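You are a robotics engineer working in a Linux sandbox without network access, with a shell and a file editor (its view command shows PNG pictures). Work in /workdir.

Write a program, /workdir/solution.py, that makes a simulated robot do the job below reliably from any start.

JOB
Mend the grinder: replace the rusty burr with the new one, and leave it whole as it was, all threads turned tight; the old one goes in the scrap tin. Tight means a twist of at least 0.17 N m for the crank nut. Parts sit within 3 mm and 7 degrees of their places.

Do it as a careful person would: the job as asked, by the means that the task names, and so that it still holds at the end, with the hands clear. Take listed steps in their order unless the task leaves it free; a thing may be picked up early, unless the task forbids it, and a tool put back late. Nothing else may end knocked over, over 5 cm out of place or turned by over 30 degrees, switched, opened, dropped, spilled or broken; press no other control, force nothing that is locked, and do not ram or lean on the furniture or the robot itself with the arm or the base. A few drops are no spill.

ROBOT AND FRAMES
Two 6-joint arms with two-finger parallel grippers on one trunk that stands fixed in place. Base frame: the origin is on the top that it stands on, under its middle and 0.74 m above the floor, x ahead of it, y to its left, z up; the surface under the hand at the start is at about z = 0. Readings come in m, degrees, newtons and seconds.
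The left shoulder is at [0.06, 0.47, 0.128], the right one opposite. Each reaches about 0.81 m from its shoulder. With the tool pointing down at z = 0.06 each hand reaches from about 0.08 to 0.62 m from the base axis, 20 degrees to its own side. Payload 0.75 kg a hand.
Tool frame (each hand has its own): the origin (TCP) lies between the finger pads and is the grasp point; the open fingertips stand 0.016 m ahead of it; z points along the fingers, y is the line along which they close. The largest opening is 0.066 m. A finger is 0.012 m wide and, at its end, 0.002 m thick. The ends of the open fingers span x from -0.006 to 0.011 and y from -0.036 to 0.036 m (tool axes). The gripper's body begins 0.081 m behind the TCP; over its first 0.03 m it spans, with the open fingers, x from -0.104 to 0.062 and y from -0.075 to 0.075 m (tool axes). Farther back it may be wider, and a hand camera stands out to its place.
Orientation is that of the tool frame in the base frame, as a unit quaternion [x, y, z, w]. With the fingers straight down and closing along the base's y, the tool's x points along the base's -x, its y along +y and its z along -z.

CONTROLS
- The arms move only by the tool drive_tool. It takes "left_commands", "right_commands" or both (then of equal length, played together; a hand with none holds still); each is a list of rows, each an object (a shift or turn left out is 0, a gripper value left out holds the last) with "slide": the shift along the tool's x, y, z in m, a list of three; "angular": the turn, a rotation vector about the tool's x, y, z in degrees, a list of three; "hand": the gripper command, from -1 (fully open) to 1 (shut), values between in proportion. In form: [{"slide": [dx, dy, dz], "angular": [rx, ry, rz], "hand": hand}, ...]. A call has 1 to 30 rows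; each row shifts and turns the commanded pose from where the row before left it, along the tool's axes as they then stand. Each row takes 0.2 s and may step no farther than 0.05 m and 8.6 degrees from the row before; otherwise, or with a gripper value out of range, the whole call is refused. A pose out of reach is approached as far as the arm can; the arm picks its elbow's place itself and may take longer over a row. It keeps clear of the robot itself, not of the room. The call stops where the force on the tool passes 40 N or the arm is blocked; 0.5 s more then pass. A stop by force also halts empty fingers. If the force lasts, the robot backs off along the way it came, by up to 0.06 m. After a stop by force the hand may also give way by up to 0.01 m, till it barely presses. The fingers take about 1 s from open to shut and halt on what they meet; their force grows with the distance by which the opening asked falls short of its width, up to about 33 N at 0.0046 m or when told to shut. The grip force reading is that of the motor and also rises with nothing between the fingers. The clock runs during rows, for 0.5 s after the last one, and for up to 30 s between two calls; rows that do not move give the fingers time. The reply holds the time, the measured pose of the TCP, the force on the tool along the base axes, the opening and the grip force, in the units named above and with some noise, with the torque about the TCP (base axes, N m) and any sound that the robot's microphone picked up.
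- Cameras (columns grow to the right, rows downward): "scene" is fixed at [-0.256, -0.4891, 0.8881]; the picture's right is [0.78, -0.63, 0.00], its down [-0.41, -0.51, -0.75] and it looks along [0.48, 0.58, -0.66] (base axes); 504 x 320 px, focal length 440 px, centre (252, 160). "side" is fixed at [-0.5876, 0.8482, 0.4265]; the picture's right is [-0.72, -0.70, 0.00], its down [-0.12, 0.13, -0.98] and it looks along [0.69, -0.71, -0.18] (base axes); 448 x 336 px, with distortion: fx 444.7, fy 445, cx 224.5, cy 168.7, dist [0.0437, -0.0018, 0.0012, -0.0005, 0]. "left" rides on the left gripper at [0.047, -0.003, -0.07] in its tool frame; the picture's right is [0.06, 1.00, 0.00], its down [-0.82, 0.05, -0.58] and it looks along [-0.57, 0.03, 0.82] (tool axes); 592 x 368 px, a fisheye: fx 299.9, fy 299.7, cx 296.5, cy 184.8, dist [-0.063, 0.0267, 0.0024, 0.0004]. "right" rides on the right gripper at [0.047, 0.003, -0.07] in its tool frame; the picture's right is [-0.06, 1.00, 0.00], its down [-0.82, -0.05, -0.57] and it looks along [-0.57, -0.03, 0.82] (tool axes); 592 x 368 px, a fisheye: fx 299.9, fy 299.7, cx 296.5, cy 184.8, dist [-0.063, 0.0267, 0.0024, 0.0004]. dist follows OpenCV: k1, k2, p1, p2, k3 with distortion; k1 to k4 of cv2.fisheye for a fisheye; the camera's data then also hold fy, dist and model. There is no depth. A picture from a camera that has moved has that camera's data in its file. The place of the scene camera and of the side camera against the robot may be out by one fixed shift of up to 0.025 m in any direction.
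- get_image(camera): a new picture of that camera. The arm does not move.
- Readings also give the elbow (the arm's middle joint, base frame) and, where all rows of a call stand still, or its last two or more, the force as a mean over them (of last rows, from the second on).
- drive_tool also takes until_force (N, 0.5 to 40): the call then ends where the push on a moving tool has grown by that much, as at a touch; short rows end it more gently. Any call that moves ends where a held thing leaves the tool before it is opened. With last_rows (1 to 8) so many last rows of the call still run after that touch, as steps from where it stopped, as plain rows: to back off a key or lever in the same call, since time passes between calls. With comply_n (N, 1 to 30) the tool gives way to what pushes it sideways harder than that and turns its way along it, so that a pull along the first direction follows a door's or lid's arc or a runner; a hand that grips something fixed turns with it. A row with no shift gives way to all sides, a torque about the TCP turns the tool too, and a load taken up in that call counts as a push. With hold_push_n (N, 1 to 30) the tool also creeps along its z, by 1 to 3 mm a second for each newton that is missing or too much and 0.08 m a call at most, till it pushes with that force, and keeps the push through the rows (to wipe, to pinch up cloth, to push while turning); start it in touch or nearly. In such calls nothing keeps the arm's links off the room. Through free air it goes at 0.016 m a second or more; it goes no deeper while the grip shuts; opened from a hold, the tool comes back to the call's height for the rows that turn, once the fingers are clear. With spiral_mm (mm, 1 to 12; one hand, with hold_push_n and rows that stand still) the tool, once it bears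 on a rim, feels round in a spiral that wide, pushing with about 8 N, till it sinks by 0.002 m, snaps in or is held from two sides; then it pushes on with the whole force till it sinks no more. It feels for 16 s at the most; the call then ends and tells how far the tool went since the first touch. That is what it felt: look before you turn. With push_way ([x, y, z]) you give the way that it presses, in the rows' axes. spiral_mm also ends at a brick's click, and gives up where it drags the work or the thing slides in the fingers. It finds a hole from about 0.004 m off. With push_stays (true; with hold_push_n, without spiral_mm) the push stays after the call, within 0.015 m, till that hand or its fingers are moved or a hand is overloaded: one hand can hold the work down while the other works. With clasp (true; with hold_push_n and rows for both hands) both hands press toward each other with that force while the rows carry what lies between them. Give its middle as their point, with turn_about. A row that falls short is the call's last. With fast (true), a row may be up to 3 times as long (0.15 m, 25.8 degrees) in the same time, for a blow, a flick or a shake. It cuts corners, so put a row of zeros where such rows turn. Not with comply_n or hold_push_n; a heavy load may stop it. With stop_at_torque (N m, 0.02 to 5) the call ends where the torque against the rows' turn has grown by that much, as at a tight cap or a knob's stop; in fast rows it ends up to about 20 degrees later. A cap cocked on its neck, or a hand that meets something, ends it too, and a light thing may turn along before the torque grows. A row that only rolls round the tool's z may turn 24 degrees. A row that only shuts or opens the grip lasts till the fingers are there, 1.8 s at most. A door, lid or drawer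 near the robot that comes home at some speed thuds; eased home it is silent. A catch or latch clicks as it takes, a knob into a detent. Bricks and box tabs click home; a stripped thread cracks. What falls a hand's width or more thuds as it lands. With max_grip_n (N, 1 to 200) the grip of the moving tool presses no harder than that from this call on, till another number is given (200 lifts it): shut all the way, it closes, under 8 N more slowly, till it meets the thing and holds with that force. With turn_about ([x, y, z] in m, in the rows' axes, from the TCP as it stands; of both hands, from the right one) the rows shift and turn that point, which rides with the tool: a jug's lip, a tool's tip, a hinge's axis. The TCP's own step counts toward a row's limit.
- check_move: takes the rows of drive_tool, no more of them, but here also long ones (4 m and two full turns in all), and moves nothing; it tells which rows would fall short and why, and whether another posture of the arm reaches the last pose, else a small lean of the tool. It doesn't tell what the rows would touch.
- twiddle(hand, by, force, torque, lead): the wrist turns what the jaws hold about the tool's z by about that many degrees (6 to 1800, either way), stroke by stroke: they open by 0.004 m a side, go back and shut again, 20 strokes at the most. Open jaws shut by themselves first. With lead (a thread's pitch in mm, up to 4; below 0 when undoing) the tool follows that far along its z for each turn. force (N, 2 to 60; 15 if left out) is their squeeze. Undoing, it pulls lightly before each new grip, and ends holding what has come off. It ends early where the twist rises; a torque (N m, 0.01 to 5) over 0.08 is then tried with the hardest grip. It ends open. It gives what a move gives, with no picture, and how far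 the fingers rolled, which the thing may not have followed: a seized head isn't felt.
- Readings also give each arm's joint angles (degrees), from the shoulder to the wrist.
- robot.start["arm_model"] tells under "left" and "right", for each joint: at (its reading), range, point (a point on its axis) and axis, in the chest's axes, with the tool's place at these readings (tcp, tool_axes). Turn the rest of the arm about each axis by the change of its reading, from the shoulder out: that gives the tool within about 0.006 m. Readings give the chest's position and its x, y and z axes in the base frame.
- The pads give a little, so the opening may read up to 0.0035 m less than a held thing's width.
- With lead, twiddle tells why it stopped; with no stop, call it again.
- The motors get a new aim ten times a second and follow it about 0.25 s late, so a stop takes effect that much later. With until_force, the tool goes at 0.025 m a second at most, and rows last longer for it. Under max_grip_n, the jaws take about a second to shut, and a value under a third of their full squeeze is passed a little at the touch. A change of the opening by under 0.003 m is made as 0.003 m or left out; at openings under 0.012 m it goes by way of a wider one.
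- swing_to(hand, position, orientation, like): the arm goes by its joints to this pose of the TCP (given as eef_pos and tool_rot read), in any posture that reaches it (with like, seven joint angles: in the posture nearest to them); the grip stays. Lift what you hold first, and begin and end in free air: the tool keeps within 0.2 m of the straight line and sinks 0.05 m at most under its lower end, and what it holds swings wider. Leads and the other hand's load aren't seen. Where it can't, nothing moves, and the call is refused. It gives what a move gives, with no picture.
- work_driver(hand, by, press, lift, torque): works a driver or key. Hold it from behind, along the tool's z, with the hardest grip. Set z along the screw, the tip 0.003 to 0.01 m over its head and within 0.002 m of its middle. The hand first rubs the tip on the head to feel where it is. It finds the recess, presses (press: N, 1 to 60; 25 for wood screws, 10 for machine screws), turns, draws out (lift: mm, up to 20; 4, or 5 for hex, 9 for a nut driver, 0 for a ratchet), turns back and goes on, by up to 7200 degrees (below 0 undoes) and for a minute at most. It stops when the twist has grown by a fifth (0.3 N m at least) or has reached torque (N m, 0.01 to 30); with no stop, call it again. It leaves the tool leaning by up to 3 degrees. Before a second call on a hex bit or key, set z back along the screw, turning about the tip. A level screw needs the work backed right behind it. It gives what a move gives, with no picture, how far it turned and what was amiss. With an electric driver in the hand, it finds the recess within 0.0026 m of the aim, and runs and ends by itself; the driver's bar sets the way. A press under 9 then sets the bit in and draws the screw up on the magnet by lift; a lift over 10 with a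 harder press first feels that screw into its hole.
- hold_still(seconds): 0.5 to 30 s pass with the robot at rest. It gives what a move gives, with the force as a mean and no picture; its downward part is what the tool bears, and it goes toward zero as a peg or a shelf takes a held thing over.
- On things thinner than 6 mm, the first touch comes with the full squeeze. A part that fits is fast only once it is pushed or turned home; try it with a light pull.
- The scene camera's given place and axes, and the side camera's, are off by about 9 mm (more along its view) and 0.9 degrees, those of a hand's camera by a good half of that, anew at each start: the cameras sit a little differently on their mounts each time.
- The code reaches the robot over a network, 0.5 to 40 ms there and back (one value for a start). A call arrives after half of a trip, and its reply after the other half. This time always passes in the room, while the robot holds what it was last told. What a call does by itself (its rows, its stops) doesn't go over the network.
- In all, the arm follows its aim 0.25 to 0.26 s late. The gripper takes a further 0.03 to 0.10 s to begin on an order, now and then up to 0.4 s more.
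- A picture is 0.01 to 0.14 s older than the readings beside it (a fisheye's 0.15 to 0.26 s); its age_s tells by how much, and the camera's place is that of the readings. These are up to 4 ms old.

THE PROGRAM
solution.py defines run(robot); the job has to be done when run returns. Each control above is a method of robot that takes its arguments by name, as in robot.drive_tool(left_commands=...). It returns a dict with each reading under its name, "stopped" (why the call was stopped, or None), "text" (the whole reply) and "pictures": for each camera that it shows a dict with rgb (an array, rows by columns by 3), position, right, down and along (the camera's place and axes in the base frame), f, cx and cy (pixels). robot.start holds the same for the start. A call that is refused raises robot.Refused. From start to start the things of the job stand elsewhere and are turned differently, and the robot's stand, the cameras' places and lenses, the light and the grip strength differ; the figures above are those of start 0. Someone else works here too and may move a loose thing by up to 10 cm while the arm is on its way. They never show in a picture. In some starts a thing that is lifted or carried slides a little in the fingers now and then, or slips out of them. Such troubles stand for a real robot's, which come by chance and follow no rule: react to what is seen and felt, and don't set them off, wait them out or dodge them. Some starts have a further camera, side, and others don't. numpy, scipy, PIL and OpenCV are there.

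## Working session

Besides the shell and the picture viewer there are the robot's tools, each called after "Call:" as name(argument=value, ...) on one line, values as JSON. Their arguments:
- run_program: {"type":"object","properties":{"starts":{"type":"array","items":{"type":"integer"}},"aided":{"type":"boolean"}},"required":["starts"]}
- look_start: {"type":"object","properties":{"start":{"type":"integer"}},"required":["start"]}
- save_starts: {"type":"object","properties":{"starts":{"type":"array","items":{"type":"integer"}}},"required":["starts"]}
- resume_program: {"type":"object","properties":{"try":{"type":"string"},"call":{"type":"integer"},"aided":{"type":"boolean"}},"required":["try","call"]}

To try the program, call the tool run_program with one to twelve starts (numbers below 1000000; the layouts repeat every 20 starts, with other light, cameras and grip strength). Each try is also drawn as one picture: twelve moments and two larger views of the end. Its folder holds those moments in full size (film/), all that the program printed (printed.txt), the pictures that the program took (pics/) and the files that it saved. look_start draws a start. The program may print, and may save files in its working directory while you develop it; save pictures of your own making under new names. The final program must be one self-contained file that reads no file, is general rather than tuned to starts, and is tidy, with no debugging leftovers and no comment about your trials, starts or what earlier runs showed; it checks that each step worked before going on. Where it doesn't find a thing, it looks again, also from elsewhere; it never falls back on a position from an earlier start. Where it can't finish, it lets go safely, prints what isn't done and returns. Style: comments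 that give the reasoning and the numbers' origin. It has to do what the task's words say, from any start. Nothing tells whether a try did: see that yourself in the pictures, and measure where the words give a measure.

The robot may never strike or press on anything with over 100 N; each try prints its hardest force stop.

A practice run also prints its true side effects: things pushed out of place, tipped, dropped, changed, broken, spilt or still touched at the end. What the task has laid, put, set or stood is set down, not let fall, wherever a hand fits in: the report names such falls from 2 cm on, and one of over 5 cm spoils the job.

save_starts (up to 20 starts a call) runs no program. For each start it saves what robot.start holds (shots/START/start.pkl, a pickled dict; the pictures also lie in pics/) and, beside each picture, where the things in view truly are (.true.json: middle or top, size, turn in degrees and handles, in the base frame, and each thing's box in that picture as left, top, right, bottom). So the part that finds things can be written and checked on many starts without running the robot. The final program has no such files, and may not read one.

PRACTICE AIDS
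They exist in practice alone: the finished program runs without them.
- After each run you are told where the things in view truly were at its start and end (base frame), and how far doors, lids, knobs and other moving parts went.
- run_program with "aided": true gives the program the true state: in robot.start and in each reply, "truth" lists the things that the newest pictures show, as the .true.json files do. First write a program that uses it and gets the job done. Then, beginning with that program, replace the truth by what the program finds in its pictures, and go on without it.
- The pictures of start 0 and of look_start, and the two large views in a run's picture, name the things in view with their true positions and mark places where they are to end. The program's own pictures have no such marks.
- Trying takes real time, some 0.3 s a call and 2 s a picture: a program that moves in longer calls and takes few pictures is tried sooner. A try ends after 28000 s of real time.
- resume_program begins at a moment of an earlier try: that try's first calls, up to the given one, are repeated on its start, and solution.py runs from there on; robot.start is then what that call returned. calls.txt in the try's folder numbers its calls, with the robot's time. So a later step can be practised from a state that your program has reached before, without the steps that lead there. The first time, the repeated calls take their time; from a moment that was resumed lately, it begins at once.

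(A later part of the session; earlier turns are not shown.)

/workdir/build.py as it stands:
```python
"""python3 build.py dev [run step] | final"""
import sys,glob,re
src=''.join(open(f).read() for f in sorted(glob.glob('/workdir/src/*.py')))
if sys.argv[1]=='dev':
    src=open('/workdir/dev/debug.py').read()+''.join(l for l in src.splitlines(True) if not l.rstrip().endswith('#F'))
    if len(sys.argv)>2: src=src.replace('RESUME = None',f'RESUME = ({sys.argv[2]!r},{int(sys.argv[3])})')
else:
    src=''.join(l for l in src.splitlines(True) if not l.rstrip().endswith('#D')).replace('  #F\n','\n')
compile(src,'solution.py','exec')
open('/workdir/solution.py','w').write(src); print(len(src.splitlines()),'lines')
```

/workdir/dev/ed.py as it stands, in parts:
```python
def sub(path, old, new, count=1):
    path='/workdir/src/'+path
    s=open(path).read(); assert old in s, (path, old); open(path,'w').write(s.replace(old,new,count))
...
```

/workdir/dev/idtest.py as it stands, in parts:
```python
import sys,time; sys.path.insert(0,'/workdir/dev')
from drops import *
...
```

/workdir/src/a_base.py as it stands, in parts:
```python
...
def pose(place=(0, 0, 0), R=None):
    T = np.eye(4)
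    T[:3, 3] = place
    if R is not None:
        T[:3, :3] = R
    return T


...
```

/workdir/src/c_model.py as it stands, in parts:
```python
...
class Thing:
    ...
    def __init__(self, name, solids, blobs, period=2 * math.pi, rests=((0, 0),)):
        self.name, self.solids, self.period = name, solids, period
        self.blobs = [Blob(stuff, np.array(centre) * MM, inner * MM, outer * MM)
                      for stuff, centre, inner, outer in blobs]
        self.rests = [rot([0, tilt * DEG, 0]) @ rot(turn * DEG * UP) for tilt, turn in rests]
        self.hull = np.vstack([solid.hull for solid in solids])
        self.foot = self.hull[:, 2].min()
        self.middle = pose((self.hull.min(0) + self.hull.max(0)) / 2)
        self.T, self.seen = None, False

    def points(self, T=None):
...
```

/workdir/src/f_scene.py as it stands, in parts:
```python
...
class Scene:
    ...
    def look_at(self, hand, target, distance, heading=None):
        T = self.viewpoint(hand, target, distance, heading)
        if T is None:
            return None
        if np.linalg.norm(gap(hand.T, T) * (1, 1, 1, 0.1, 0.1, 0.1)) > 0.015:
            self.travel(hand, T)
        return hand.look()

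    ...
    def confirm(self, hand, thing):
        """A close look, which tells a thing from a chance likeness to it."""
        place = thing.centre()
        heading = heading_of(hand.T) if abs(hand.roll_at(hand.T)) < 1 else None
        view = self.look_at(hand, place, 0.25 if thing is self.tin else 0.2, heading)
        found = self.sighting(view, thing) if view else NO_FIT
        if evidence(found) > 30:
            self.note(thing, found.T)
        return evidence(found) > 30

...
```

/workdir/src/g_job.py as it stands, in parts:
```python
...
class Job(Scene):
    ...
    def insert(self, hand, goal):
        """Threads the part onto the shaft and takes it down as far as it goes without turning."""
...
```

```bash
cd /workdir && cat src/g_job.py
```

```text
# ---------------------------------------------------------------- the job

PITCH = 1 * MM
THREAD = 6 * MM
STROKE = 160 * DEG
NUT_OPEN = 0.036
TIGHT = 0.17
TRIES = 12


# A hand and a grip for a part, and where they take it next.
Way = namedtuple("Way", "cost hand grip to")


class Job(Scene):
    """Takes the parts from place to place."""

    tight = False

    # ------------------------------------------------------------ choosing grips and places

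    def effort(self, floors, hand, grip, P, lift):
        """How awkward it is for the open hand to stand round a part at P and to rise by lift."""
        T = P @ grip.T
        if T[2, 2] > -0.3:
            return math.inf
        strain = max(hand.strain(T), hand.strain(raised(T, lift)))
        if strain == math.inf:
            return strain
        least, wanted = self.room.depths(floors, hand, T, hand_points(opening(grip.width)))
        return math.inf if least > 0 else strain + slant(-T[2, 2]) + 25 * np.clip(wanted, 0, 0.04)

    def floors_at(self, part, where):
        """What the hand has to keep above; the grips are made to clear the grinder itself."""
        return self.room.floors(self.things(part, *self.grinder() * (where == "seat")))

    def best_goal(self, floors, hand, part, grip, where):
        """Of the poses in its "seat" or in the "tin" that would do for a part, the handiest."""
        if where == "tin":
            (laying, cost), lift = part.laying(grip, 0.2), 0.05
            poses = [part.lying(self.tin.T[:3, 3] * (1, 1, 0) + TIN_FLOOR * UP,
                                rot(yaw * DEG * UP) @ laying) for yaw in range(0, 360, 30)]
        else:
            cost, lift = 0, part.clear + 4 * MM
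            step = 2 * math.pi if part is self.hopper else part.period or 15 * DEG
            poses = [self.body.T @ upright(0, 0, 0, yaw) for yaw in np.arange(0, 6.2, step)]
        return min(((cost + self.effort(floors, hand, grip, P, lift), P) for P in poses),
                   key=lambda option: option[0])

    def ways(self, part, where):
        """All ways on for a part, the cheapest first, but for what it costs to take it up.
        A stop on the table counts 3, and the more the less upright the part then lies."""
        rescues = [] if self.mounted(part) else part.rescues
        direct = {"table": [], "seat": part.grips, "tin": part.grips + rescues}[where]
        ways, floors = [], self.floors_at(part, where)
        for hand, grip in itertools.product(self.hands, direct):
            cost = self.best_goal(floors, hand, part, grip, where)[0]
            ways.append(Way(grip.cost + cost, hand, grip, where))
        for grip in part.grips + rescues:
            cost = 3 + grip.cost + 2 * part.laying(grip)[1]
            ways += [Way(cost, hand, grip, "table") for hand in self.hands]
        return sorted((way for way in ways if way.cost < 25), key=lambda way: way.cost)

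    def price(self, floors, way, part, P, lift=0.03):
        """What a way costs in all with the part at P. Only a part that stands upright is taken
        exactly enough to go straight to its seat."""
        if way.to == "seat" and tilt_of(P) > 20 * DEG or part.clearance(way.grip, P[2:3, :3]) < 0:
            return math.inf
        return way.cost + self.effort(floors, way.hand, way.grip, P, lift)

    def plan(self, part, where, failures):
        """The best way for a part, and the place on the table that it needs, if any."""
        floors, lift = self.floors_at(part, "table"), 0.03
        if self.mounted(part):
            floors, lift = self.floors_at(part, "seat"), part.clear + 4 * MM - self.misfit(part)[2]
        options = [way._replace(cost=self.price(floors, way, part, part.T, lift) + 0.4 * (
            failures[way.hand] + 2 * failures[way.hand, id(way.grip)]))
            for way in self.ways(part, where)]
        roomless = Counter()
        for way in sorted(options, key=lambda way: way.cost):
            if way.cost == math.inf or way.to == "table" and roomless[way.hand] > 2:
                continue
            say("plan", part.name, where, way.hand.side, round(way.cost, 2), "turn", round(heading_of(way.grip.T) / DEG), "lean", round(180 - tilt_of(way.grip.T) / DEG), way.to, round(tilt_of(part.laying(way.grip)[0]) / DEG))  #D
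            if way.to != "table":
                return way, None
            spare = self.parking(way.hand, part, way.grip, where)
            if spare is not None:
                return way, spare
            roomless[way.hand] += 1
        raise Trouble(f"neither hand can move the {part.name} from where it lies")

    def spaces(self, hand, part, grip, where):
        """Poses on the table with room round them from which a part can go on, the best first."""
        floors, laying = self.room.floors(self.things(part)), part.laying(grip)[0]
        taken = self.room.heights(self.things(part)) > 0
        if part is not self.new and not self.mounted(self.new):
            taken |= self.room.within(self.new.centre(), 0.06)
        space = cv2.distanceTransform(np.uint8(~taken), cv2.DIST_L2, 5) * Room.CELL
        options, facing = [], heading_of(pose(R=laying) @ grip.T)
        for place in self.room.grid[::4, ::4].reshape(-1, 3):
            away = np.linalg.norm(place - self.body.T[:3, 3])
            if away > 0.55 or place[0] < 0.06 or self.room.at(space, place) < 0.04:
                continue
            for turn in range(-90, 91, 30):
                P = part.lying(place, rot((hand.bearing(place) + turn * DEG - facing) * UP) @ laying)
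                free = self.room.at(space, part.points(P)).min()
                cost = 3 * away + 20 * max(0, 0.07 - free) + hand.strain(P @ grip.T)
                if free > 0.025 and cost < math.inf:
                    options.append((cost, P))
        ways, best = self.ways(part, "seat" if where == "table" else where), []
        for cost, P in sorted(options, key=lambda option: option[0]):
            cost += self.effort(floors, hand, grip, P, 0.08) - hand.strain(P @ grip.T)
            onward = 30.0
            for way in ways if cost < math.inf else ():
                if way.cost >= onward:
                    break
                onward = min(onward, self.price(floors, way, part, P))
            if cost < math.inf:
                best.append((cost + onward, P))
            if len(best) == 200:
                break
        return sorted(best, key=lambda option: option[0])

    def parking(self, hand, part, grip, where):
        """One of the best spaces that is seen to be bare, or None. A load would hide it."""
        options = self.spaces(hand, part, grip, where)
        for _ in range(5):
            if not options:
                break
            least, best = options[0]
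            view = None if hand.load else self.look_at(hand, part.centre(best), 0.3)
            if view is None:
                return best
            bare, shown = self.room.bare(view)
            doubtful, covered = (cv2.blur(np.float32(chart), (9, 9)) for chart in (~bare, shown & ~bare))
            for cost, P in options:
                if cost < least + 0.6 and self.room.at(doubtful, part.points(P)).max() < 0.1:
                    say("parking", part.name, part.centre(P), round(heading_of(P @ grip.T) / DEG), round(least, 2), round(cost, 2))  #D
                    return P
            options = [(cost, P) for cost, P in options[1:]
                       if self.room.at(covered, part.points(P)).max() < 0.1]
        return None

    # ------------------------------------------------------------ taking

    def backed(self, T, distance):
        """The way out from a grip: straight up, or along the fingers where they lean much."""
        return pose(distance * (UP if T[2, 2] < -0.9 else -T[:3, 2])) @ T

    def reach_for(self, hand, part, grip):
        """Brings the open fingers round a part, looking twice on the way."""
        hand.jaws(OPEN)
        if self.mounted(part):
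            self.face_grinder(hand, heading_of(part.T @ grip.T))
            T = self.upright_on_shaft(part) @ grip.T
            self.travel(hand, raised(T, min(0.022, hand.headroom(T))))
            self.sight(hand, hand.look())
        else:
            T, floors = part.T @ grip.T, self.room.floors(self.things())
            views = [self.backed(T, up) @ pose((back, 0, 0)) for back, up in
                     ((0.04, 0.075), (0, 0.075), (0, 0.11), (0, 0.05))]
            self.travel(hand, min(views, key=lambda V: hand.strain(V) == math.inf or
                                  self.room.depths(floors, hand, V, self.shape(hand))[0] > -5 * MM))
            hand.line(self.backed(self.aim(hand, part, grip), 0.03))
            T = self.aim(hand, part, grip)
            hand.line(self.backed(T, 0.025))
        if opening(grip.width) < OPEN:
            hand.jaws(opening(grip.width))
        hand.line(self.backed(T, 3 * MM), step=0.007)
        hand.settle(T, within=0.7 * MM)
        say("  at grip", mmdeg(gap(T, hand.T)))  #D

    def aim(self, hand, part, grip):
        """Where the tool has to go for a grip, by a new picture."""
        before, part.seen = part.T @ grip.T, False
        if not self.spot(hand.look(), part):
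            raise Setback(f"the {part.name} is not where it was")
        if np.linalg.norm(gap(before, part.T @ grip.T) * np.repeat([1, 0.07], 3)) > 0.025:
            raise Setback(f"the {part.name} does not lie as it did")
        return part.T @ grip.T

    def upright_on_shaft(self, part):
        error = self.misfit(part)
        if self.lies(part) == "seat":
            error[:3] = 0
        return upright(*(self.body.T @ pose(error[:3]))[:3, 3], yaw_of(part.T))

    def lift(self, hand):
        """Straight up till the part is off the shaft or the table; then a look at it."""
        part = hand.load
        P = hand.T @ hand.held
        on_shaft = self.over(self.body, apply(P, part.foot * UP), 0.03)
        rise = part.clear + 8 * MM - P[2, 3] if on_shaft else 0.02 - part.points(P)[:, 2].min()
        if rise > 0:
            T = raised(hand.T, min(rise, hand.headroom(hand.T)))
            hand.line(T, step=0.005)
            hand.settle(T, within=1.5 * MM, tries=3)
        if not self.weigh(hand, hand.look()):
            say("  not weighed")  #D

    # ------------------------------------------------------------ putting

    def height(self, hand, T):
        return hand.T[2, 3] - T[2, 3]

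    def release(self, hand):
        hand.relax()
        hand.let_go()
        hand.line(self.backed(hand.T, min(0.03, hand.headroom(hand.T))), step=0.006)

    def set_down(self, hand, goal):
        """Lowers the part till the arm stops following its command."""
        part = hand.load
        self.travel(hand, raised(goal @ inv(hand.held), 0.035))
        view = hand.look()
        self.weigh(hand, view)
        if self.in_tin(part.centre(goal)):
            if not self.spot(view, self.tin):
                self.locate(self.tin)
            if not self.over(self.tin, part.centre(goal), 0.012):
                raise Setback("the tin has been moved")
        T = goal @ inv(hand.held)
        hand.line(raised(T, 0.008), step=0.007)
        hand.settle(raised(T, 0.006), within=1.5 * MM, tries=3)
        for depth in (3, 6, 9):
            hand.line(raised(T, -depth * MM), step=0.003, touching=True)
            if self.height(hand, T) > (2.5 - depth) * MM:
                break
        say("  down", mmdeg(gap(T, hand.T)), depth, hand.force)  #D
        self.release(hand)

    def park(self, hand, where, spare=None):
        """Sets the load down at the spare place; at a new one if it has swung in the fingers."""
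        part = hand.load
        if spare is None or part.clearance(hand.grip, spare[2:3, :3]) < -4 * MM:
            spare = self.parking(hand, part, hand.grip, where)
        if spare is None:
            raise Trouble(f"there is no room on the table for the {part.name}")
        self.set_down(hand, spare)

    def creep(self, hand, T, lowest):
        """Down in steps of 2 mm, keeping to the axis, as far as lowest or till something bars it."""
        for height in np.arange(self.height(hand, T) - 2 * MM, lowest - MM, -2 * MM):
            hand.settle(raised(T, height), within=0.3 * MM, tries=1)
            say("    creep", round(height / MM, 1), mmdeg(gap(T, hand.T)), hand.force)  #D
            if self.height(hand, T) - height > 3 * MM:
                break

    def wiggle(self, hand, goal, lowest):
        """Bears lightly on the part and circles it, turning it to and fro, till it sinks."""
        T, start = goal @ inv(hand.held), self.height(hand, goal @ inv(hand.held))
        for radius, turn in itertools.product((0.8, 1.6, 2.6), (0, 3, -3)):
            hand.line(*[pose(radius * MM * toward(a) + (start - 3.5 * MM) * UP) @ goal
                        @ upright(0, 0, 0, turn * radius / 1.6 * DEG) @ inv(hand.held)
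                        for a in np.arange(0, 6.3, 0.52)], touching=True)
            say("    wiggle", radius, turn, mmdeg(gap(T, hand.T)), hand.force)  #D
            if self.height(hand, T) < max(lowest, start - 2.5 * MM):
                return True
        return False

    def lower(self, hand, T, height):
        if self.height(hand, T) > height + 2 * MM:
            hand.settle(raised(T, self.height(hand, T)), within=1.5 * MM, tries=3)
            hand.line(raised(T, height), step=0.005)

    def insert(self, hand, goal):
        """Threads the part onto the shaft and takes it down as far as it goes without turning."""
        part, T = hand.load, goal @ inv(hand.held)
        hover = raised(T, part.clear + 8 * MM)
        self.travel(hand, raised(hover, min(0, hand.headroom(hover))))
        self.lower(hand, T, part.gates[0] + 7 * MM)
        view = hand.look()
        self.sight(hand, view)
        if not self.weigh(hand, view):
            raise Setback(f"the {part.name} is not to be made out in the fingers")
        T = goal @ inv(hand.held)
        hand.settle(raised(T, part.gates[0] + 4 * MM), within=0.35 * MM)
        say("  over gate", mmdeg(gap(T, hand.T)), versus(part, hand))  #D
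        for gate in part.gates:
            self.lower(hand, T, gate + 5 * MM)
            self.creep(hand, T, gate - 5 * MM)
            if self.height(hand, T) > gate - 3 * MM and not self.wiggle(hand, goal, gate - 3 * MM):
                raise Setback(f"the {part.name} does not go on")
        seat = THREAD if part is self.nut else 0
        self.creep(hand, T, seat - 4 * MM)
        if self.height(hand, T) > seat + 3 * MM and not self.wiggle(hand, goal, seat + 2 * MM):
            raise Setback(f"the {part.name} does not go home")
        say("  home", mmdeg(gap(T, hand.T)), versus(part, hand))  #D

    # ------------------------------------------------------------ the nut

    def centre_on_nut(self, hand, left):
        """The pads hold the nut from 4 mm under to 7 mm over the planned height."""
        place = apply(self.body.T, self.nut.grips[0].T[:3, 3] + (left + MM) * UP)
        hand.settle(pose(place, downward(heading_of(hand.T))), within=1.1 * MM, tries=5)

    def new_bite(self, hand, roll, left):
        """Opens, rolls the wrist back and shuts again on the nut, left above its seat."""
        hand.relax()
        hand.let_go(NUT_OPEN)
        if np.abs(apply(inv(self.body.T), hand.T[:3, 3])[:2]).max() > 3.5 * MM:
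            self.centre_on_nut(hand, left)
        hand.roll(roll)
        for higher in (0, 2 * MM, -2 * MM):
            self.centre_on_nut(hand, left + higher)
            hand.jaws(0)
            say("  bite at", round(left / MM, 1), apply(inv(self.body.T), hand.T[:3, 3]) * 1000, hand.width)  #D
            if abs(hand.width - self.nut.grips[0].width) < 1.6 * MM:
                return
            hand.jaws(NUT_OPEN)
        raise Setback("the fingers do not find the nut on the shaft")

    def stroke(self, hand, to, **options):
        """Turns the nut; tells how far that raised it, and whether the twist ended the stroke."""
        start = hand.q[5]
        stopped = hand.roll(to, **options)
        say("  stroke", round(start / DEG), round(hand.q[5] / DEG), hand.twist, hand.width)  #D
        return PITCH * (hand.q[5] - start) / (2 * math.pi), stopped

    def unscrew(self, hand, grip):
        """A short wrench to break the nut loose, then long strokes till a light pull lifts it.
        On a nut that is still fast the fingers would walk off, so the twist ends a long stroke."""
        part, self.tight = self.nut, False
        left, roll, fast = max(0, self.misfit(part)[2]), hand.command[5], True
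        part.seen = False
        for _ in range(14):
            self.new_bite(hand, roll, min(left, THREAD))
            if fast:
                self.stroke(hand, roll + 24 * DEG, step=6 * DEG)
            rise, fast = self.stroke(hand, STROKE, step=12 * DEG, stop_at_torque=0.12)
            left += rise
            if left > THREAD:
                before = hand.T[2, 3]
                hand.line(raised(hand.T, 9 * MM), step=0.003, touching=True)
                say("  pull", (hand.T[2, 3] - before) * 1000, hand.force)  #D
                if hand.T[2, 3] - before > 4 * MM:
                    part.T = hand.T @ inv(grip.T)
                    return hand.take(part, grip)
            roll = 0 if fast else -STROKE
        raise Setback("the nut does not come off")

    def screw_on(self, hand, left):
        """Strokes till the twist rises, then the last few degrees by feel."""
        idle, self.nut.seen = [], False
        for _ in range(14):
            rise, stopped = self.stroke(hand, -STROKE, step=8 * DEG, stop_at_torque=0.1)
            left = max(0, left + rise)
            if not stopped:
                idle.append(hand.twist)
            elif left < 2 * PITCH and self.tighten(hand, np.median(idle or [0.13])):
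                self.tight = True
                return self.release(hand)
            self.new_bite(hand, STROKE, left)
        raise Setback("the nut does not come tight")

    def tighten(self, hand, idle):
        """Small steps from rest, till the twist beyond the wrist's idle friction is half as much
        again as TIGHT, or as far over it as the fingers can hold. Each bite is short, since they
        walk off a nut that no longer turns."""
        best = 0
        for bite in range(3):
            self.new_bite(hand, (8 - 8 * bite) * DEG, 0)
            twists = [0]
            for _ in range(10):
                hand.roll(hand.command[5] - 2 * DEG)
                twists.append(hand.twist - idle)
                best = max(best, np.mean(twists[-2:]))
                if best > 1.5 * TIGHT:
                    say("  tight", idle, np.array(twists), hand.width)  #D
                    return True
            say("  not tight", idle, np.array(twists), hand.width)  #D
        return best > 1.25 * TIGHT

    # ------------------------------------------------------------ the steps

    def done(self, part, where):
        return self.lies(part) == where and (self.tight or part is not self.nut or where != "seat")

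    def fetch(self, hand, part, grip, where):
        """Takes a part up; but a nut that is wanted on and has its thread is turned home."""
        self.reach_for(hand, part, grip)
        if part is not self.nut or not self.mounted(part):
            hand.take(part, grip)
        elif where == "seat" and self.misfit(part)[2] < THREAD - PITCH:
            left = max(0, self.misfit(part)[2])
            self.new_bite(hand, STROKE, left)
            self.screw_on(hand, left)
        else:
            self.unscrew(hand, grip)

    def deliver(self, hand, where):
        """Takes the load to its "seat" or to the "tin"; onto the table, if its grip is unfit."""
        part = hand.load
        cost, goal = self.best_goal(self.floors_at(part, where), hand, part, hand.grip, where)
        if cost == math.inf:
            self.park(hand, where)
        elif where == "tin":
            self.set_down(hand, goal)
        else:
            self.insert(hand, goal)
            if part is self.nut:
                self.screw_on(hand, THREAD)
            else:
                self.release(hand)

    def bring(self, part, where):
        """Takes a part to the "table", the "tin" or its "seat", and sees that it is there.
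        A delivery that fails is tried once more; then the part is put down and taken anew."""
        hand, way, failures, deliveries = None, None, Counter(), 0
        part.seen &= self.mounted(part)
        for _ in range(TRIES):
            try:
                spare = None
                if not (hand and hand.load):
                    if not part.seen:
                        self.locate(part, hand)
                    if self.done(part, where):
                        return
                    if where == "tin":
                        self.locate(self.tin)
                    way, spare = self.plan(part, where, failures)
                    hand, deliveries = way.hand, 0 if spare is not None else 2
                    self.fetch(hand, part, way.grip, where)
                if hand.load:
                    self.lift(hand)
                    deliveries -= 1
                    if deliveries < 0:
                        self.park(hand, where, spare)
                    else:
                        self.deliver(hand, where)
            except Setback as setback:
                print(f"Trying again: {setback}.")
                say("SETBACK", setback)  #D
                if way:
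                    failures.update([hand, (hand, id(way.grip))])
                if hand and not hand.load:
                    with contextlib.suppress(Setback):
                        self.release(hand)
        raise Trouble(f"the {part.name} could not be brought to the {where}")

    def steps(self):
        return [("find the grinder, the new burr and the tin", self.survey),
                ("take the crank nut off", lambda: self.bring(self.nut, "table")),
                ("take the crank off", lambda: self.bring(self.crank, "table")),
                ("take the hopper off", lambda: self.bring(self.hopper, "table")),
                ("put the rusty burr in the tin", lambda: self.bring(self.old, "tin")),
                ("seat the new burr", lambda: self.bring(self.new, "seat")),
                ("put the hopper back", lambda: self.bring(self.hopper, "seat")),
                ("put the crank back", lambda: self.bring(self.crank, "seat")),
                ("screw the crank nut tight", lambda: self.bring(self.nut, "seat"))]

    def leave(self):
        """Whatever is still held goes onto the table, and the hands go clear."""
        for hand in self.hands:
            for _ in range(3):
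                try:
                    if hand.load:
                        self.lift(hand)
                        self.park(hand, "table")
                    self.rest(hand)
                    break
                except (Trouble, hand.robot.Refused) as trouble:
                    print(f"The {hand.side} hand is not clear yet: {trouble}.")


def run(robot):
    robot = recorded(robot)  #D
    job = Job(robot)  #F
    job, first = resumed(lambda: Job(robot))  #D
    steps = job.steps()
    del steps[:first]  #D
    try:
        while steps:
            say("=====", steps[0][0]); checkpoint(job, 9 - len(steps))  #D
            steps[0][1]()
            steps.pop(0)
    except (Trouble, robot.Refused) as trouble:
        print(f"Stopped: {trouble}. Not done: {'; '.join(name for name, _ in steps)}.")
        say("STOPPED", trouble)  #D
    job.leave()
    say("END", len(steps), robot.last["t"])  #D
```

```bash
cd /workdir && cat dev/debug.py; cat dev/exp_drop.py; cat dev/ed.py; ls dev
```

```text
# ---- development helpers, prepended to the development build only
import pickle, os, sys, time, json
import numpy as np
np.set_printoptions(suppress=True, precision=2, linewidth=220)
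RESUME = None
class Rec:
    def __init__(s, robot):
        s.robot=robot; s.start=robot.start; s.Refused=robot.Refused; s.n=0; s.f=open('out.txt','w'); s.last=robot.start
        s.truth={}; s.log=open('log.pkl','wb'); s.pics=0; s.fits=open('fits.pkl','wb'); s.t0=time.time()
        s.keep('start',{},robot.start)
    def keep(s,n,k,r):
        for t in r.get('truth') or []:
            if 'centre' in t or 'top' in t: s.truth[t['name']]=dict(t,call=s.n)
        if 't' in r: s.last=r
        pickle.dump((n,k,r),s.log); s.log.flush()
    def __getattr__(s,n):
        def f(**k):
            r=getattr(s.robot,n)(**k); s.n+=1
            if n=='get_image': s.pics+=1
            s.keep(n,k,r)
            if r.get('stopped'): say('  stopped:',r['stopped'][:110])
            for l in r.get('text','').split('\n'):
                if 'sound' in l.lower() or 'heard' in l.lower(): say('  ',l[:150])
            return r
        return f
REC=None
def recorded(robot):
    global REC
    REC=Rec(robot); return REC
def say(*a):
    if REC is None: print(*a)
    else: print(f'[{REC.n} p{REC.pics} {REC.last.get("t",0):.0f}s]',*a,file=REC.f,flush=True)
def mmdeg(g): return np.r_[g[:3]*1000,g[3:]/DEG]
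NAMES={'grinder':'grinder hopper','crank':'grinder crank','hopper':'grinder hopper'}
def versus(thing,hand=None):
    T=thing.T if hand is None else hand.T@hand.held
    m=(T@thing.middle)[:3,3]
    s=f'at {np.round(m*1000,1)} yaw {yaw_of(T)/DEG:.1f} tilt {tilt_of(T)/DEG:.1f}'
    t=REC and REC.truth.get(NAMES.get(thing.name,thing.name))
    if t: s+=f' | truth@{t["call"]} {np.array(t.get("centre",t.get("top")))*1000} yaw {t.get("yaw",0)+90} tilt {t.get("tilt")}'
    return s
def trace(view,thing,solids,hiding,guess,found):
    if REC is None: return
    if not hasattr(view,'n'): view.n=REC.pics
    e=outline(view,solids,found.T,hiding,4) if found.count else outline(view,solids,inv(view.T)@guess,hiding,4)
    g=np.zeros(0,bool)
    if len(e.pixels):
        off,sure=find_edges(view,e,2); g=(sure>0)&(np.abs(off)<1.2)
    pickle.dump(dict(pic=view.n,call=REC.n,name=thing.name,px=e.pixels,good=g,share=found.share,count=found.count,T=found.T,guess=inv(view.T)@guess,cam=view.T),REC.fits); REC.fits.flush()
def checkpoint(job,k):
    class P(pickle.Pickler):
        def persistent_id(p,o):
            if o is REC: return 'robot'
            if isinstance(o,type) and globals().get(o.__name__) is o: return 'class:'+o.__name__
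    P(open(f'ck{k}.pkl','wb')).dump((REC.n,job)); say('checkpoint',k,'call',REC.n)
def resumed(make):
    if not RESUME: return make(),0
    class U(pickle.Unpickler):
        def persistent_load(p,i): return REC if i=='robot' else globals()[i[6:]]
    REC.n,old=U(open(f'/workdir/runs/{RESUME[0]}/ck{RESUME[1]}.pkl','rb')).load()
    for a,b in zip(old.everything,[body(),tin(),nut(),crank(),hopper(),burr("rusty burr", "rust", "rust"), burr("new burr", "steel", "mirror")]):
        T,seen=a.T,a.seen; a.__dict__.update(b.__dict__); a.T,a.seen=T,seen
    return old,RESUME[1]


def run(robot):
    robot = recorded(robot)
    job, first = resumed(lambda: Job(robot))
    rng = np.random.default_rng(int(abs(robot.start['left_eef_pos'][0]*1e4+robot.start['right_eef_pos'][1]*1e5)))
    job.survey()
    data = open('data.pkl', 'wb')
    TN = {'crank': 'grinder crank', 'hopper': 'grinder hopper'}
    def shoot(hand, part, tag):
        hand.read(robot.hold_still(seconds=0.5))
        r = robot.get_image(camera=hand.side)
        pickle.dump(dict(part=part.name, tag=tag, pic=r['pictures'][hand.side], cam=hand.T @ hand.eye, eye=hand.eye, width=hand.width,
                         truth=dict(REC.truth), body=job.body.T, side=hand.side, leaflet=job.room.leaflet), data); data.flush()
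    for part in (job.nut, job.crank, job.hopper, job.old, job.new):
        try:
            if part is job.new: job.locate(part)
            hand, grip, goal = job.plan(part, "table")
            try: spare = job.parking(hand, part, grip, "table")
            except Trouble:
                spare = part.standing(0.3, 0.33 * np.sign(hand.shoulder[1]), hand.bearing((0.3, 0.33 * np.sign(hand.shoulder[1]))) - heading_of(grip))
            job.reach_for(hand, part, grip)
            if part is job.nut: job.unscrew(hand)
            else: hand.take(part)
            job.lift(hand)
            T = raised(spare @ inv(hand.held), rng.uniform(0.07, 0.12))
            job.travel(hand, T)
            lean, side = rng.uniform(0, 50) * DEG, rng.uniform(-35, 35) * DEG
            T2 = pose(T[:3, 3], downward(hand.bearing(T[:3, 3]), lean) @ rot([side, 0, 0]))
            hand.line(T2)
            hand.let_go(OPEN)
            hand.line(raised(T, 0.05))
            hand.look()
            name = TN.get(part.name, part.name)
            for k, (d, turn) in enumerate(((0.3, 0), (0.22, 40), (0.16, -30), (0.12, 0))):
                t = REC.truth[name]; c = np.array(t['centre'])
                part.T = upright(*c, 0) @ inv(part.middle); part.seen = False
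                h = job.nearest(c)
                V = job.viewpoint(h, c, d, h.bearing(c) + turn * DEG)
                if V is not None:
                    job.travel(h, V); shoot(h, part, k)
            say('DROP', part.name, REC.truth[name], spare[:2, 3])
        except Trouble as e:
            say('TROUBLE', part.name, e)
            for h in job.hands:
                if h.load: h.let_go(OPEN)
def sub(path, old, new, count=1):
    path='/workdir/src/'+path
    s=open(path).read(); assert old in s, (path, old); open(path,'w').write(s.replace(old,new,count))
def between(path, a, b, new):
    path='/workdir/src/'+path
    s=open(path).read(); i=s.index(a); j=s.index(b,i+1) if b else len(s); open(path,'w').write(s[:i]+new+s[j:])
A,B,C,D,E,F,G='a_base.py','b_vision.py','c_model.py','d_hand.py','e_room.py','f_scene.py','g_job.py'
__pycache__
ba.py
cal.py
debug.py
dims.py
drops.py
ed.py
exp.py
exp_drop.py
fing.py
fing2.py
geo.py
idtest.py
kin.py
lag.py
load.py
motion.py
p.pkl
plot.py
spottest.py
stats.py
t1.py
vis.py
zoom.py
```

```bash
cd /workdir && cat > /tmp/e7.py <<'EOF'
import sys; sys.path.insert(0,'/workdir/dev')
from ed import *
sub(C,"""        self.middle = pose((self.hull.min(0) + self.hull.max(0)) / 2)
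""","""        self.middle = pose((self.hull.min(0) + self.hull.max(0)) / 2)
        self.size = np.linalg.norm(np.ptp(self.hull, axis=0))
""")
sub(F,"view = self.look_at(hand, place, 0.25 if thing is self.tin else 0.2, heading)","view = self.look_at(hand, place, 0.115 + 0.7 * thing.size, heading)")
EOF
python3 /tmp/e7.py && python3 build.py dev && cat dev/idtest.py | head -60
```

```text
1995 lines
import sys,time; sys.path.insert(0,'/workdir/dev')
from drops import *
from multiprocessing import Pool
cv2.setNumThreads(1)
def make(n): return {'crank nut':nut,'crank':crank,'hopper':hopper,'rusty burr':lambda:burr("rusty burr", "rust", "rust"),'new burr':lambda:burr("new burr", "steel", "mirror")}[n]()
def one(d):
    t0=time.time(); v=view_of(d); th=make(d['part']); c=np.array(d['t']['centre']); B=body(); B.T=d['body']
    res=[]
    for b in th.blobs:
      for k,p in enumerate(places_of(v,b,b.centre[2]-th.foot)):
        if np.linalg.norm((p-c)[:2])<(0.075 if th.name=='crank' else 0.04):
            res.append((identify(v,th,guesses(v,th,b,p,0),[(B,B.T)]),k))
    if not res: return crop(d,v,text='NOBLOB'),f"{d['run']} {d['part']} {d['tag']} t{d['t']['tilt']} NOBLOB"
    f,k=max(res,key=lambda r:evidence(r[0]))
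    e=outline(v,th.solids,inv(v.T)@f.T,[(s,inv(v.T)@B.T) for s in B.solids],4) if f.count else None
    tilt=tilt_of(f.T)/DEG; err=(th.centre(f.T)-c)*1000
    ok=abs(tilt-d['t']['tilt'])<12 and np.linalg.norm(err)<14
    return crop(d,v,marks(v,e) if e else [],text=f'{tilt:.0f} {f.share:.2f}/{f.count}'+('' if ok else ' BAD')),f"{d['run']} {d['part']} {d['tag']} t{d['t']['tilt']} -> {tilt:.0f} err {err.round()} share {f.share:.2f} n {f.count} blob {k} {time.time()-t0:.1f}s {'' if ok else 'BAD'}"
if __name__=='__main__':
    tags=[int(x) for x in sys.argv[1].split(',')]
    D=[d for d in samples(*([sys.argv[3]] if len(sys.argv)>3 else [])) if d['tag'] in tags and (len(sys.argv)<3 or sys.argv[2] in d['part']) and d['t']['call']>0]
    D=[d for d in D if not (d['part']=='new burr' and d['run'] in ('023_start13','023_start3','023_start7'))]
    D.sort(key=lambda d:d['part'])
    R=Pool(2).map(one,D,1)
    for _,s in R: print(s)
    grid([r[0] for r in R][:48],8,'/workdir/v/a.png')
```

Call:
run_program(starts=[6,10,18,20,21,22,23,24], aided=true)

```text
start 6: the program ran to its end; ended at 386 s after 203 calls; force stops 0; side effects: none; picture: runs/025_start6/film.png
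truly, at the start (base frame, m): new burr middle [0.165, 0.362, 0.011], turned -178.0 degrees; grinder hopper middle [0.195, 0.05, 0.138], turned -90.0 degrees; grinder crank middle [0.195, 0.008, 0.189], turned -90.0 degrees; crank nut middle [0.195, 0.05, 0.188], turned -90.0 degrees; rusty burr middle [0.195, 0.05, 0.108], turned -90.0 degrees; scrap tin top [0.136, -0.172, 0.004], turned -53.0 degrees; leaflet middle [0.435, 0.114, 0.133], turned -94.0 degrees; grinder drawer middle [0.177, 0.05, 0.028], slid to 0.0 (shut 0.0, open 0.065)
truly, at the end (base frame, m): new burr middle [0.165, 0.362, 0.011], turned -178.0 degrees; grinder hopper middle [0.331, 0.497, 0.031], turned 7.0 degrees; grinder crank middle [0.209, 0.22, 0.02], turned -28.0 degrees; crank nut middle [0.09, 0.197, 0.007], turned -55.0 degrees; rusty burr middle [0.132, -0.172, 0.015], turned -120.0 degrees; scrap tin top [0.136, -0.172, 0.004], turned -53.0 degrees; leaflet middle [0.435, 0.114, 0.133], turned -94.0 degrees
truly, parts that move: grinder drawer slides from 0 (shut) to 65 (open) mm: 0 at the start, 0 to 0 on the way, 0 at the end
Stopped: neither hand can move the new burr from where it lies. Not done: seat the new burr; put the hopper back; put the crank back; screw the crank nut tight.

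start 10: the program ran to its end; ended at 951 s after 550 calls; force stops 0; side effects: none; picture: runs/025_start10/film.png
truly, at the start (base frame, m): new burr middle [0.238, 0.152, 0.011], turned -138.0 degrees; grinder hopper middle [0.245, 0.0, 0.138], turned -90.0 degrees; grinder crank middle [0.245, -0.042, 0.189], turned -90.0 degrees; crank nut middle [0.245, 0.0, 0.188], turned -90.0 degrees; rusty burr middle [0.245, 0.0, 0.108], turned -90.0 degrees; scrap tin top [0.344, -0.18, 0.004], turned -114.0 degrees; grinder drawer middle [0.227, 0.0, 0.028], slid to 0.0 (shut 0.0, open 0.065); scrap tin middle [0.344, -0.18, 0.013], turned -114.0 degrees
truly, at the end (base frame, m): new burr middle [0.245, 0.0, 0.108], turned -91.0 degrees; grinder hopper middle [0.245, 0.0, 0.138], turned -90.0 degrees; grinder crank middle [0.245, -0.042, 0.189], turned -90.0 degrees; crank nut middle [0.245, 0.0, 0.189], turned -3.0 degrees; rusty burr middle [0.344, -0.181, 0.015], turned -120.0 degrees; scrap tin top [0.344, -0.18, 0.004], turned -114.0 degrees; scrap tin middle [0.344, -0.18, 0.013], turned -114.0 degrees
truly, parts that move: grinder drawer slides from 0 (shut) to 65 (open) mm: 0 at the start, 0 to 0 on the way, 0 at the end
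Trying again: the new burr slipped out of the fingers.
Trying again: the new burr is not where it was.
Trying again: the hopper does not lie as it did.
Trying again: the hopper does not lie as it did.

start 18: the program ran to its end; ended at 839 s after 503 calls; force stops 0; side effects: none; picture: runs/025_start18/film.png
truly, at the start (base frame, m): new burr middle [0.099, 0.261, 0.011], turned -103.0 degrees; grinder hopper middle [0.295, 0.15, 0.138], turned -90.0 degrees; grinder crank middle [0.295, 0.108, 0.189], turned -90.0 degrees; crank nut middle [0.295, 0.15, 0.188], turned -90.0 degrees; rusty burr middle [0.295, 0.15, 0.108], turned -90.0 degrees; scrap tin top [0.347, -0.196, 0.004], turned -122.0 degrees; grinder drawer middle [0.277, 0.15, 0.028], slid to 0.0 (shut 0.0, open 0.065); leaflet middle [0.509, 0.141, 0.133], turned -102.0 degrees; scrap tin middle [0.347, -0.196, 0.013], turned -122.0 degrees
truly, at the end (base frame, m): new burr middle [0.295, 0.15, 0.108], turned -90.0 degrees; grinder hopper middle [0.295, 0.15, 0.138], turned -89.0 degrees; grinder crank middle [0.295, 0.108, 0.189], turned -90.0 degrees; crank nut middle [0.295, 0.15, 0.189], turned -21.0 degrees; rusty burr middle [0.343, -0.195, 0.015], turned -120.0 degrees; scrap tin top [0.347, -0.196, 0.004], turned -122.0 degrees; scrap tin middle [0.347, -0.196, 0.013], turned -122.0 degrees; grinder drawer middle [0.277, 0.15, 0.028], slid to 0.0 (shut 0.0, open 0.065)
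truly, parts that move: grinder drawer slides from 0 (shut) to 65 (open) mm: 0 at the start, 0 to 0 on the way, 0 at the end

start 20: the program ran to its end; ended at 760 s after 447 calls; force stops 0; side effects: none; picture: runs/025_start20/film.png
truly, at the start (base frame, m): new burr middle [0.186, 0.257, 0.011], turned 46.0 degrees; grinder hopper middle [0.245, 0.1, 0.138], turned -90.0 degrees; grinder crank middle [0.245, 0.058, 0.189], turned -90.0 degrees; crank nut middle [0.245, 0.1, 0.188], turned -90.0 degrees; rusty burr middle [0.245, 0.1, 0.108], turned -90.0 degrees; scrap tin top [0.239, -0.068, 0.004], turned 89.0 degrees; grinder drawer middle [0.227, 0.1, 0.028], slid to 0.0 (shut 0.0, open 0.065); leaflet middle [0.469, 0.013, 0.133], turned -97.0 degrees
truly, at the end (base frame, m): new burr middle [0.246, 0.1, 0.108], turned 90.0 degrees; grinder hopper middle [0.245, 0.099, 0.138], turned -90.0 degrees; grinder crank middle [0.245, 0.058, 0.189], turned -90.0 degrees; crank nut middle [0.245, 0.1, 0.189], turned -73.0 degrees; rusty burr middle [0.238, -0.069, 0.015], turned -60.0 degrees; scrap tin top [0.239, -0.068, 0.004], turned 89.0 degrees
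truly, parts that move: grinder drawer slides from 0 (shut) to 65 (open) mm: 0 at the start, 0 to 0 on the way, 0 at the end

start 21: the program ran to its end; ended at 922 s after 554 calls; force stops 0; side effects: none; picture: runs/025_start21/film.png
truly, at the start (base frame, m): new burr middle [0.094, 0.205, 0.011], turned 87.0 degrees; grinder hopper middle [0.245, 0.1, 0.138], turned -90.0 degrees; grinder crank middle [0.245, 0.058, 0.189], turned -90.0 degrees; crank nut middle [0.245, 0.1, 0.188], turned -90.0 degrees; rusty burr middle [0.245, 0.1, 0.108], turned -90.0 degrees; scrap tin top [0.185, -0.201, 0.004], turned -82.0 degrees; leaflet middle [0.522, 0.113, 0.133], turned -80.0 degrees; grinder drawer middle [0.227, 0.1, 0.028], slid to 0.0 (shut 0.0, open 0.065); scrap tin middle [0.185, -0.201, 0.013], turned -82.0 degrees
truly, at the end (base frame, m): new burr middle [0.245, 0.1, 0.108], turned 89.0 degrees; grinder hopper middle [0.245, 0.1, 0.138], turned -94.0 degrees; grinder crank middle [0.244, 0.058, 0.189], turned -91.0 degrees; crank nut middle [0.245, 0.1, 0.189], turned -10.0 degrees; rusty burr middle [0.186, -0.2, 0.015], turned -151.0 degrees; scrap tin top [0.185, -0.201, 0.004], turned -82.0 degrees; scrap tin middle [0.185, -0.201, 0.013], turned -82.0 degrees
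truly, parts that move: grinder drawer slides from 0 (shut) to 65 (open) mm: 0 at the start, 0 to 0 on the way, 0 at the end
Trying again: the fingers did not close on the rusty burr.
Trying again: the fingers did not close on the rusty burr.

start 22: the program ran to its end; ended at 794 s after 489 calls; force stops 0; side effects: none; picture: runs/025_start22/film.png
truly, at the start (base frame, m): new burr middle [0.257, 0.276, 0.011], turned 43.0 degrees; grinder hopper middle [0.195, 0.0, 0.138], turned -90.0 degrees; grinder crank middle [0.195, -0.042, 0.189], turned -90.0 degrees; crank nut middle [0.195, 0.0, 0.188], turned -90.0 degrees; rusty burr middle [0.195, 0.0, 0.108], turned -90.0 degrees; scrap tin top [0.273, -0.288, 0.004], turned -51.0 degrees; scrap tin middle [0.273, -0.288, 0.013], turned -51.0 degrees
truly, at the end (base frame, m): new burr middle [0.195, 0.0, 0.108], turned -90.0 degrees; grinder hopper middle [0.195, 0.0, 0.138], turned -90.0 degrees; grinder crank middle [0.195, -0.042, 0.189], turned -90.0 degrees; crank nut middle [0.195, 0.0, 0.189], turned -31.0 degrees; rusty burr middle [0.275, -0.288, 0.015], turned -150.0 degrees; scrap tin top [0.273, -0.288, 0.004], turned -51.0 degrees; scrap tin middle [0.273, -0.288, 0.013], turned -51.0 degrees
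truly, parts that move: grinder drawer slides from 0 (shut) to 65 (open) mm: 0 at the start, 0 to 0 on the way, 0 at the end
Trying again: the grinder is not to be seen where it stood.
Trying again: the grinder is not to be seen where it stood.

start 23: the program ran to its end; ended at 750 s after 441 calls; force stops 0; side effects: none; picture: runs/025_start23/film.png
truly, at the start (base frame, m): new burr middle [0.124, -0.052, 0.011], turned -66.0 degrees; grinder hopper middle [0.195, 0.1, 0.138], turned -90.0 degrees; grinder crank middle [0.195, 0.058, 0.189], turned -90.0 degrees; crank nut middle [0.195, 0.1, 0.188], turned -90.0 degrees; rusty burr middle [0.195, 0.1, 0.108], turned -90.0 degrees; scrap tin top [0.121, -0.204, 0.004], turned -119.0 degrees; leaflet middle [0.402, -0.009, 0.133], turned -91.0 degrees; scrap tin middle [0.121, -0.204, 0.013], turned -119.0 degrees; grinder drawer middle [0.177, 0.1, 0.028], slid to 0.0 (shut 0.0, open 0.065)
truly, at the end (base frame, m): new burr middle [0.195, 0.1, 0.108], turned -90.0 degrees; grinder hopper middle [0.195, 0.1, 0.138], turned -87.0 degrees; grinder crank middle [0.195, 0.058, 0.189], turned -91.0 degrees; crank nut middle [0.195, 0.1, 0.189], turned -1.0 degrees; rusty burr middle [0.118, -0.204, 0.015], turned -90.0 degrees; scrap tin top [0.121, -0.204, 0.004], turned -119.0 degrees; scrap tin middle [0.121, -0.204, 0.013], turned -119.0 degrees
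truly, parts that move: grinder drawer slides from 0 (shut) to 65 (open) mm: 0 at the start, 0 to 0 on the way, 0 at the end

start 24: the program ran to its end; ended at 955 s after 530 calls; force stops 0; side effects: none; picture: runs/025_start24/film.png
truly, at the start (base frame, m): new burr middle [0.196, 0.165, 0.011], turned -137.0 degrees; grinder hopper middle [0.245, 0.0, 0.138], turned -90.0 degrees; grinder crank middle [0.245, -0.042, 0.189], turned -90.0 degrees; crank nut middle [0.245, 0.0, 0.188], turned -90.0 degrees; rusty burr middle [0.245, 0.0, 0.108], turned -90.0 degrees; scrap tin top [0.132, -0.24, 0.004], turned -128.0 degrees; grinder drawer middle [0.227, 0.0, 0.028], slid to 0.0 (shut 0.0, open 0.065); scrap tin middle [0.132, -0.24, 0.013], turned -128.0 degrees; leaflet middle [0.551, 0.067, 0.133], turned -92.0 degrees
truly, at the end (base frame, m): new burr middle [0.245, 0.0, 0.108], turned -90.0 degrees; grinder hopper middle [0.245, 0.0, 0.138], turned -91.0 degrees; grinder crank middle [0.245, -0.042, 0.189], turned -91.0 degrees; crank nut middle [0.245, 0.0, 0.189], turned -34.0 degrees; rusty burr middle [0.131, -0.238, 0.015], turned -121.0 degrees; scrap tin top [0.132, -0.24, 0.004], turned -128.0 degrees; scrap tin middle [0.132, -0.24, 0.013], turned -128.0 degrees
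truly, parts that move: grinder drawer slides from 0 (shut) to 65 (open) mm: 0 at the start, 0 to 0 on the way, 0 at the end
Trying again: the crank slipped out of the fingers.
```

```bash
cd /workdir; grep -E "note|SETBACK|STOPPED|plan|stopped|=====|weigh|mounted|parking|leaflet" runs/025_start6/out.txt | cut -c1-220
```

```text
[2 p0 2s] ===== find the grinder, the new burr and the tin
[33 p10 57s] leaflet 0.82703775 [0.36 0.14 0.  ] -2.0
[33 p10 57s]   note scrap tin at [ 132.7 -170.9   13.7] yaw 126.3 tilt 0.0 | truth@33 [ 136. -172.   13.] yaw 37.0 tilt 0
[33 p10 57s]   note new burr at [170.  368.2   9.6] yaw 94.8 tilt 0.0 | truth@33 [165. 362.  11.] yaw -88.0 tilt 0
[33 p10 57s] ===== take the crank nut off
[33 p10 57s] plan crank nut table left 3.0 turn -75 lean 0 table 0
[38 p11 81s] parking crank nut [0.09 0.2  0.01] -114 0.58 0.58
[96 p14 208s]   weigh crank nut [ 0.86 -0.03 -2.63 -0.71  2.3   0.  ] 0.99 78
[100 p15 219s]   weigh crank nut [ 0.08  0.02 -0.09 -0.28  0.31  0.08] 0.96 75
[108 p16 229s]   note crank nut at [ 92.  199.5   8.2] yaw -38.5 tilt 0.0 | truth@108 [ 90. 197.   7.] yaw 35.0 tilt 0
[108 p16 229s] ===== take the crank off
[108 p16 229s] plan crank table left 3.22 turn -90 lean 12 table 0
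[111 p17 236s] parking crank [0.21 0.22 0.02] -29 1.01 1.01
[126 p20 252s]   weigh crank [-0.68 -0.03 -0.2   0.06  1.11  0.49] 0.9 155
[130 p21 261s]   weigh crank [ 0.11  0.07 -0.21  0.51 -0.12  0.01] 0.81 136
[138 p22 271s]   note crank at [212.1 221.1  19. ] yaw 61.3 tilt 0.0 | truth@138 [209. 220.  20.] yaw 62.0 tilt 0
[138 p22 271s] ===== take the hopper off
[138 p22 271s] plan hopper table left 3.22 turn -90 lean 12 table 0
[141 p23 277s] parking hopper [0.33 0.5  0.03] 6 1.57 1.62
[156 p26 298s]   weigh hopper [ 0.38  0.12 -0.33  0.17 -0.75  0.16] 0.77 212
[160 p27 310s]   weigh hopper [-0.02 -0.07  0.02 -0.33 -0.02  0.04] 0.84 232
[170 p28 323s]   note hopper at [333.6 501.4  26.2] yaw 97.1 tilt 0.0 | truth@170 [331. 497.  31.] yaw 97.0 tilt 0
[170 p28 323s] ===== put the rusty burr in the tin
[174 p29 332s]   note scrap tin at [ 133.4 -168.7   17.8] yaw 126.5 tilt 0.0 | truth@174 [ 136. -172.   13.] yaw 37.0 tilt 0
[174 p29 332s] plan rusty burr tin right 1.41 turn 90 lean 12 tin 0
[187 p32 353s]   weigh rusty burr [-0.66 -0.16 -0.39 -0.15  0.63  0.07] 0.85 241
[190 p33 361s]   weigh rusty burr [ 0.11 -0.15  0.07 -0.48 -0.52  0.07] 0.82 230
[190 p33 361s]   note scrap tin at [ 137.5 -168.2   17. ] yaw 126.5 tilt 0.0 | truth@190 [ 136. -172.   13.] yaw 37.0 tilt 0
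[198 p34 371s]   note rusty burr at [ 134.1 -167.5   16.6] yaw -29.9 tilt 0.0 | truth@198 [ 132. -172.   15.] yaw -30.0 tilt 0
[198 p34 371s] ===== seat the new burr
[202 p35 381s]   note new burr at [168.8 363.7   7.6] yaw 80.4 tilt 0.0 | truth@202 [165. 362.  11.] yaw -88.0 tilt 0
[202 p35 381s] STOPPED neither hand can move the new burr from where it lies
```

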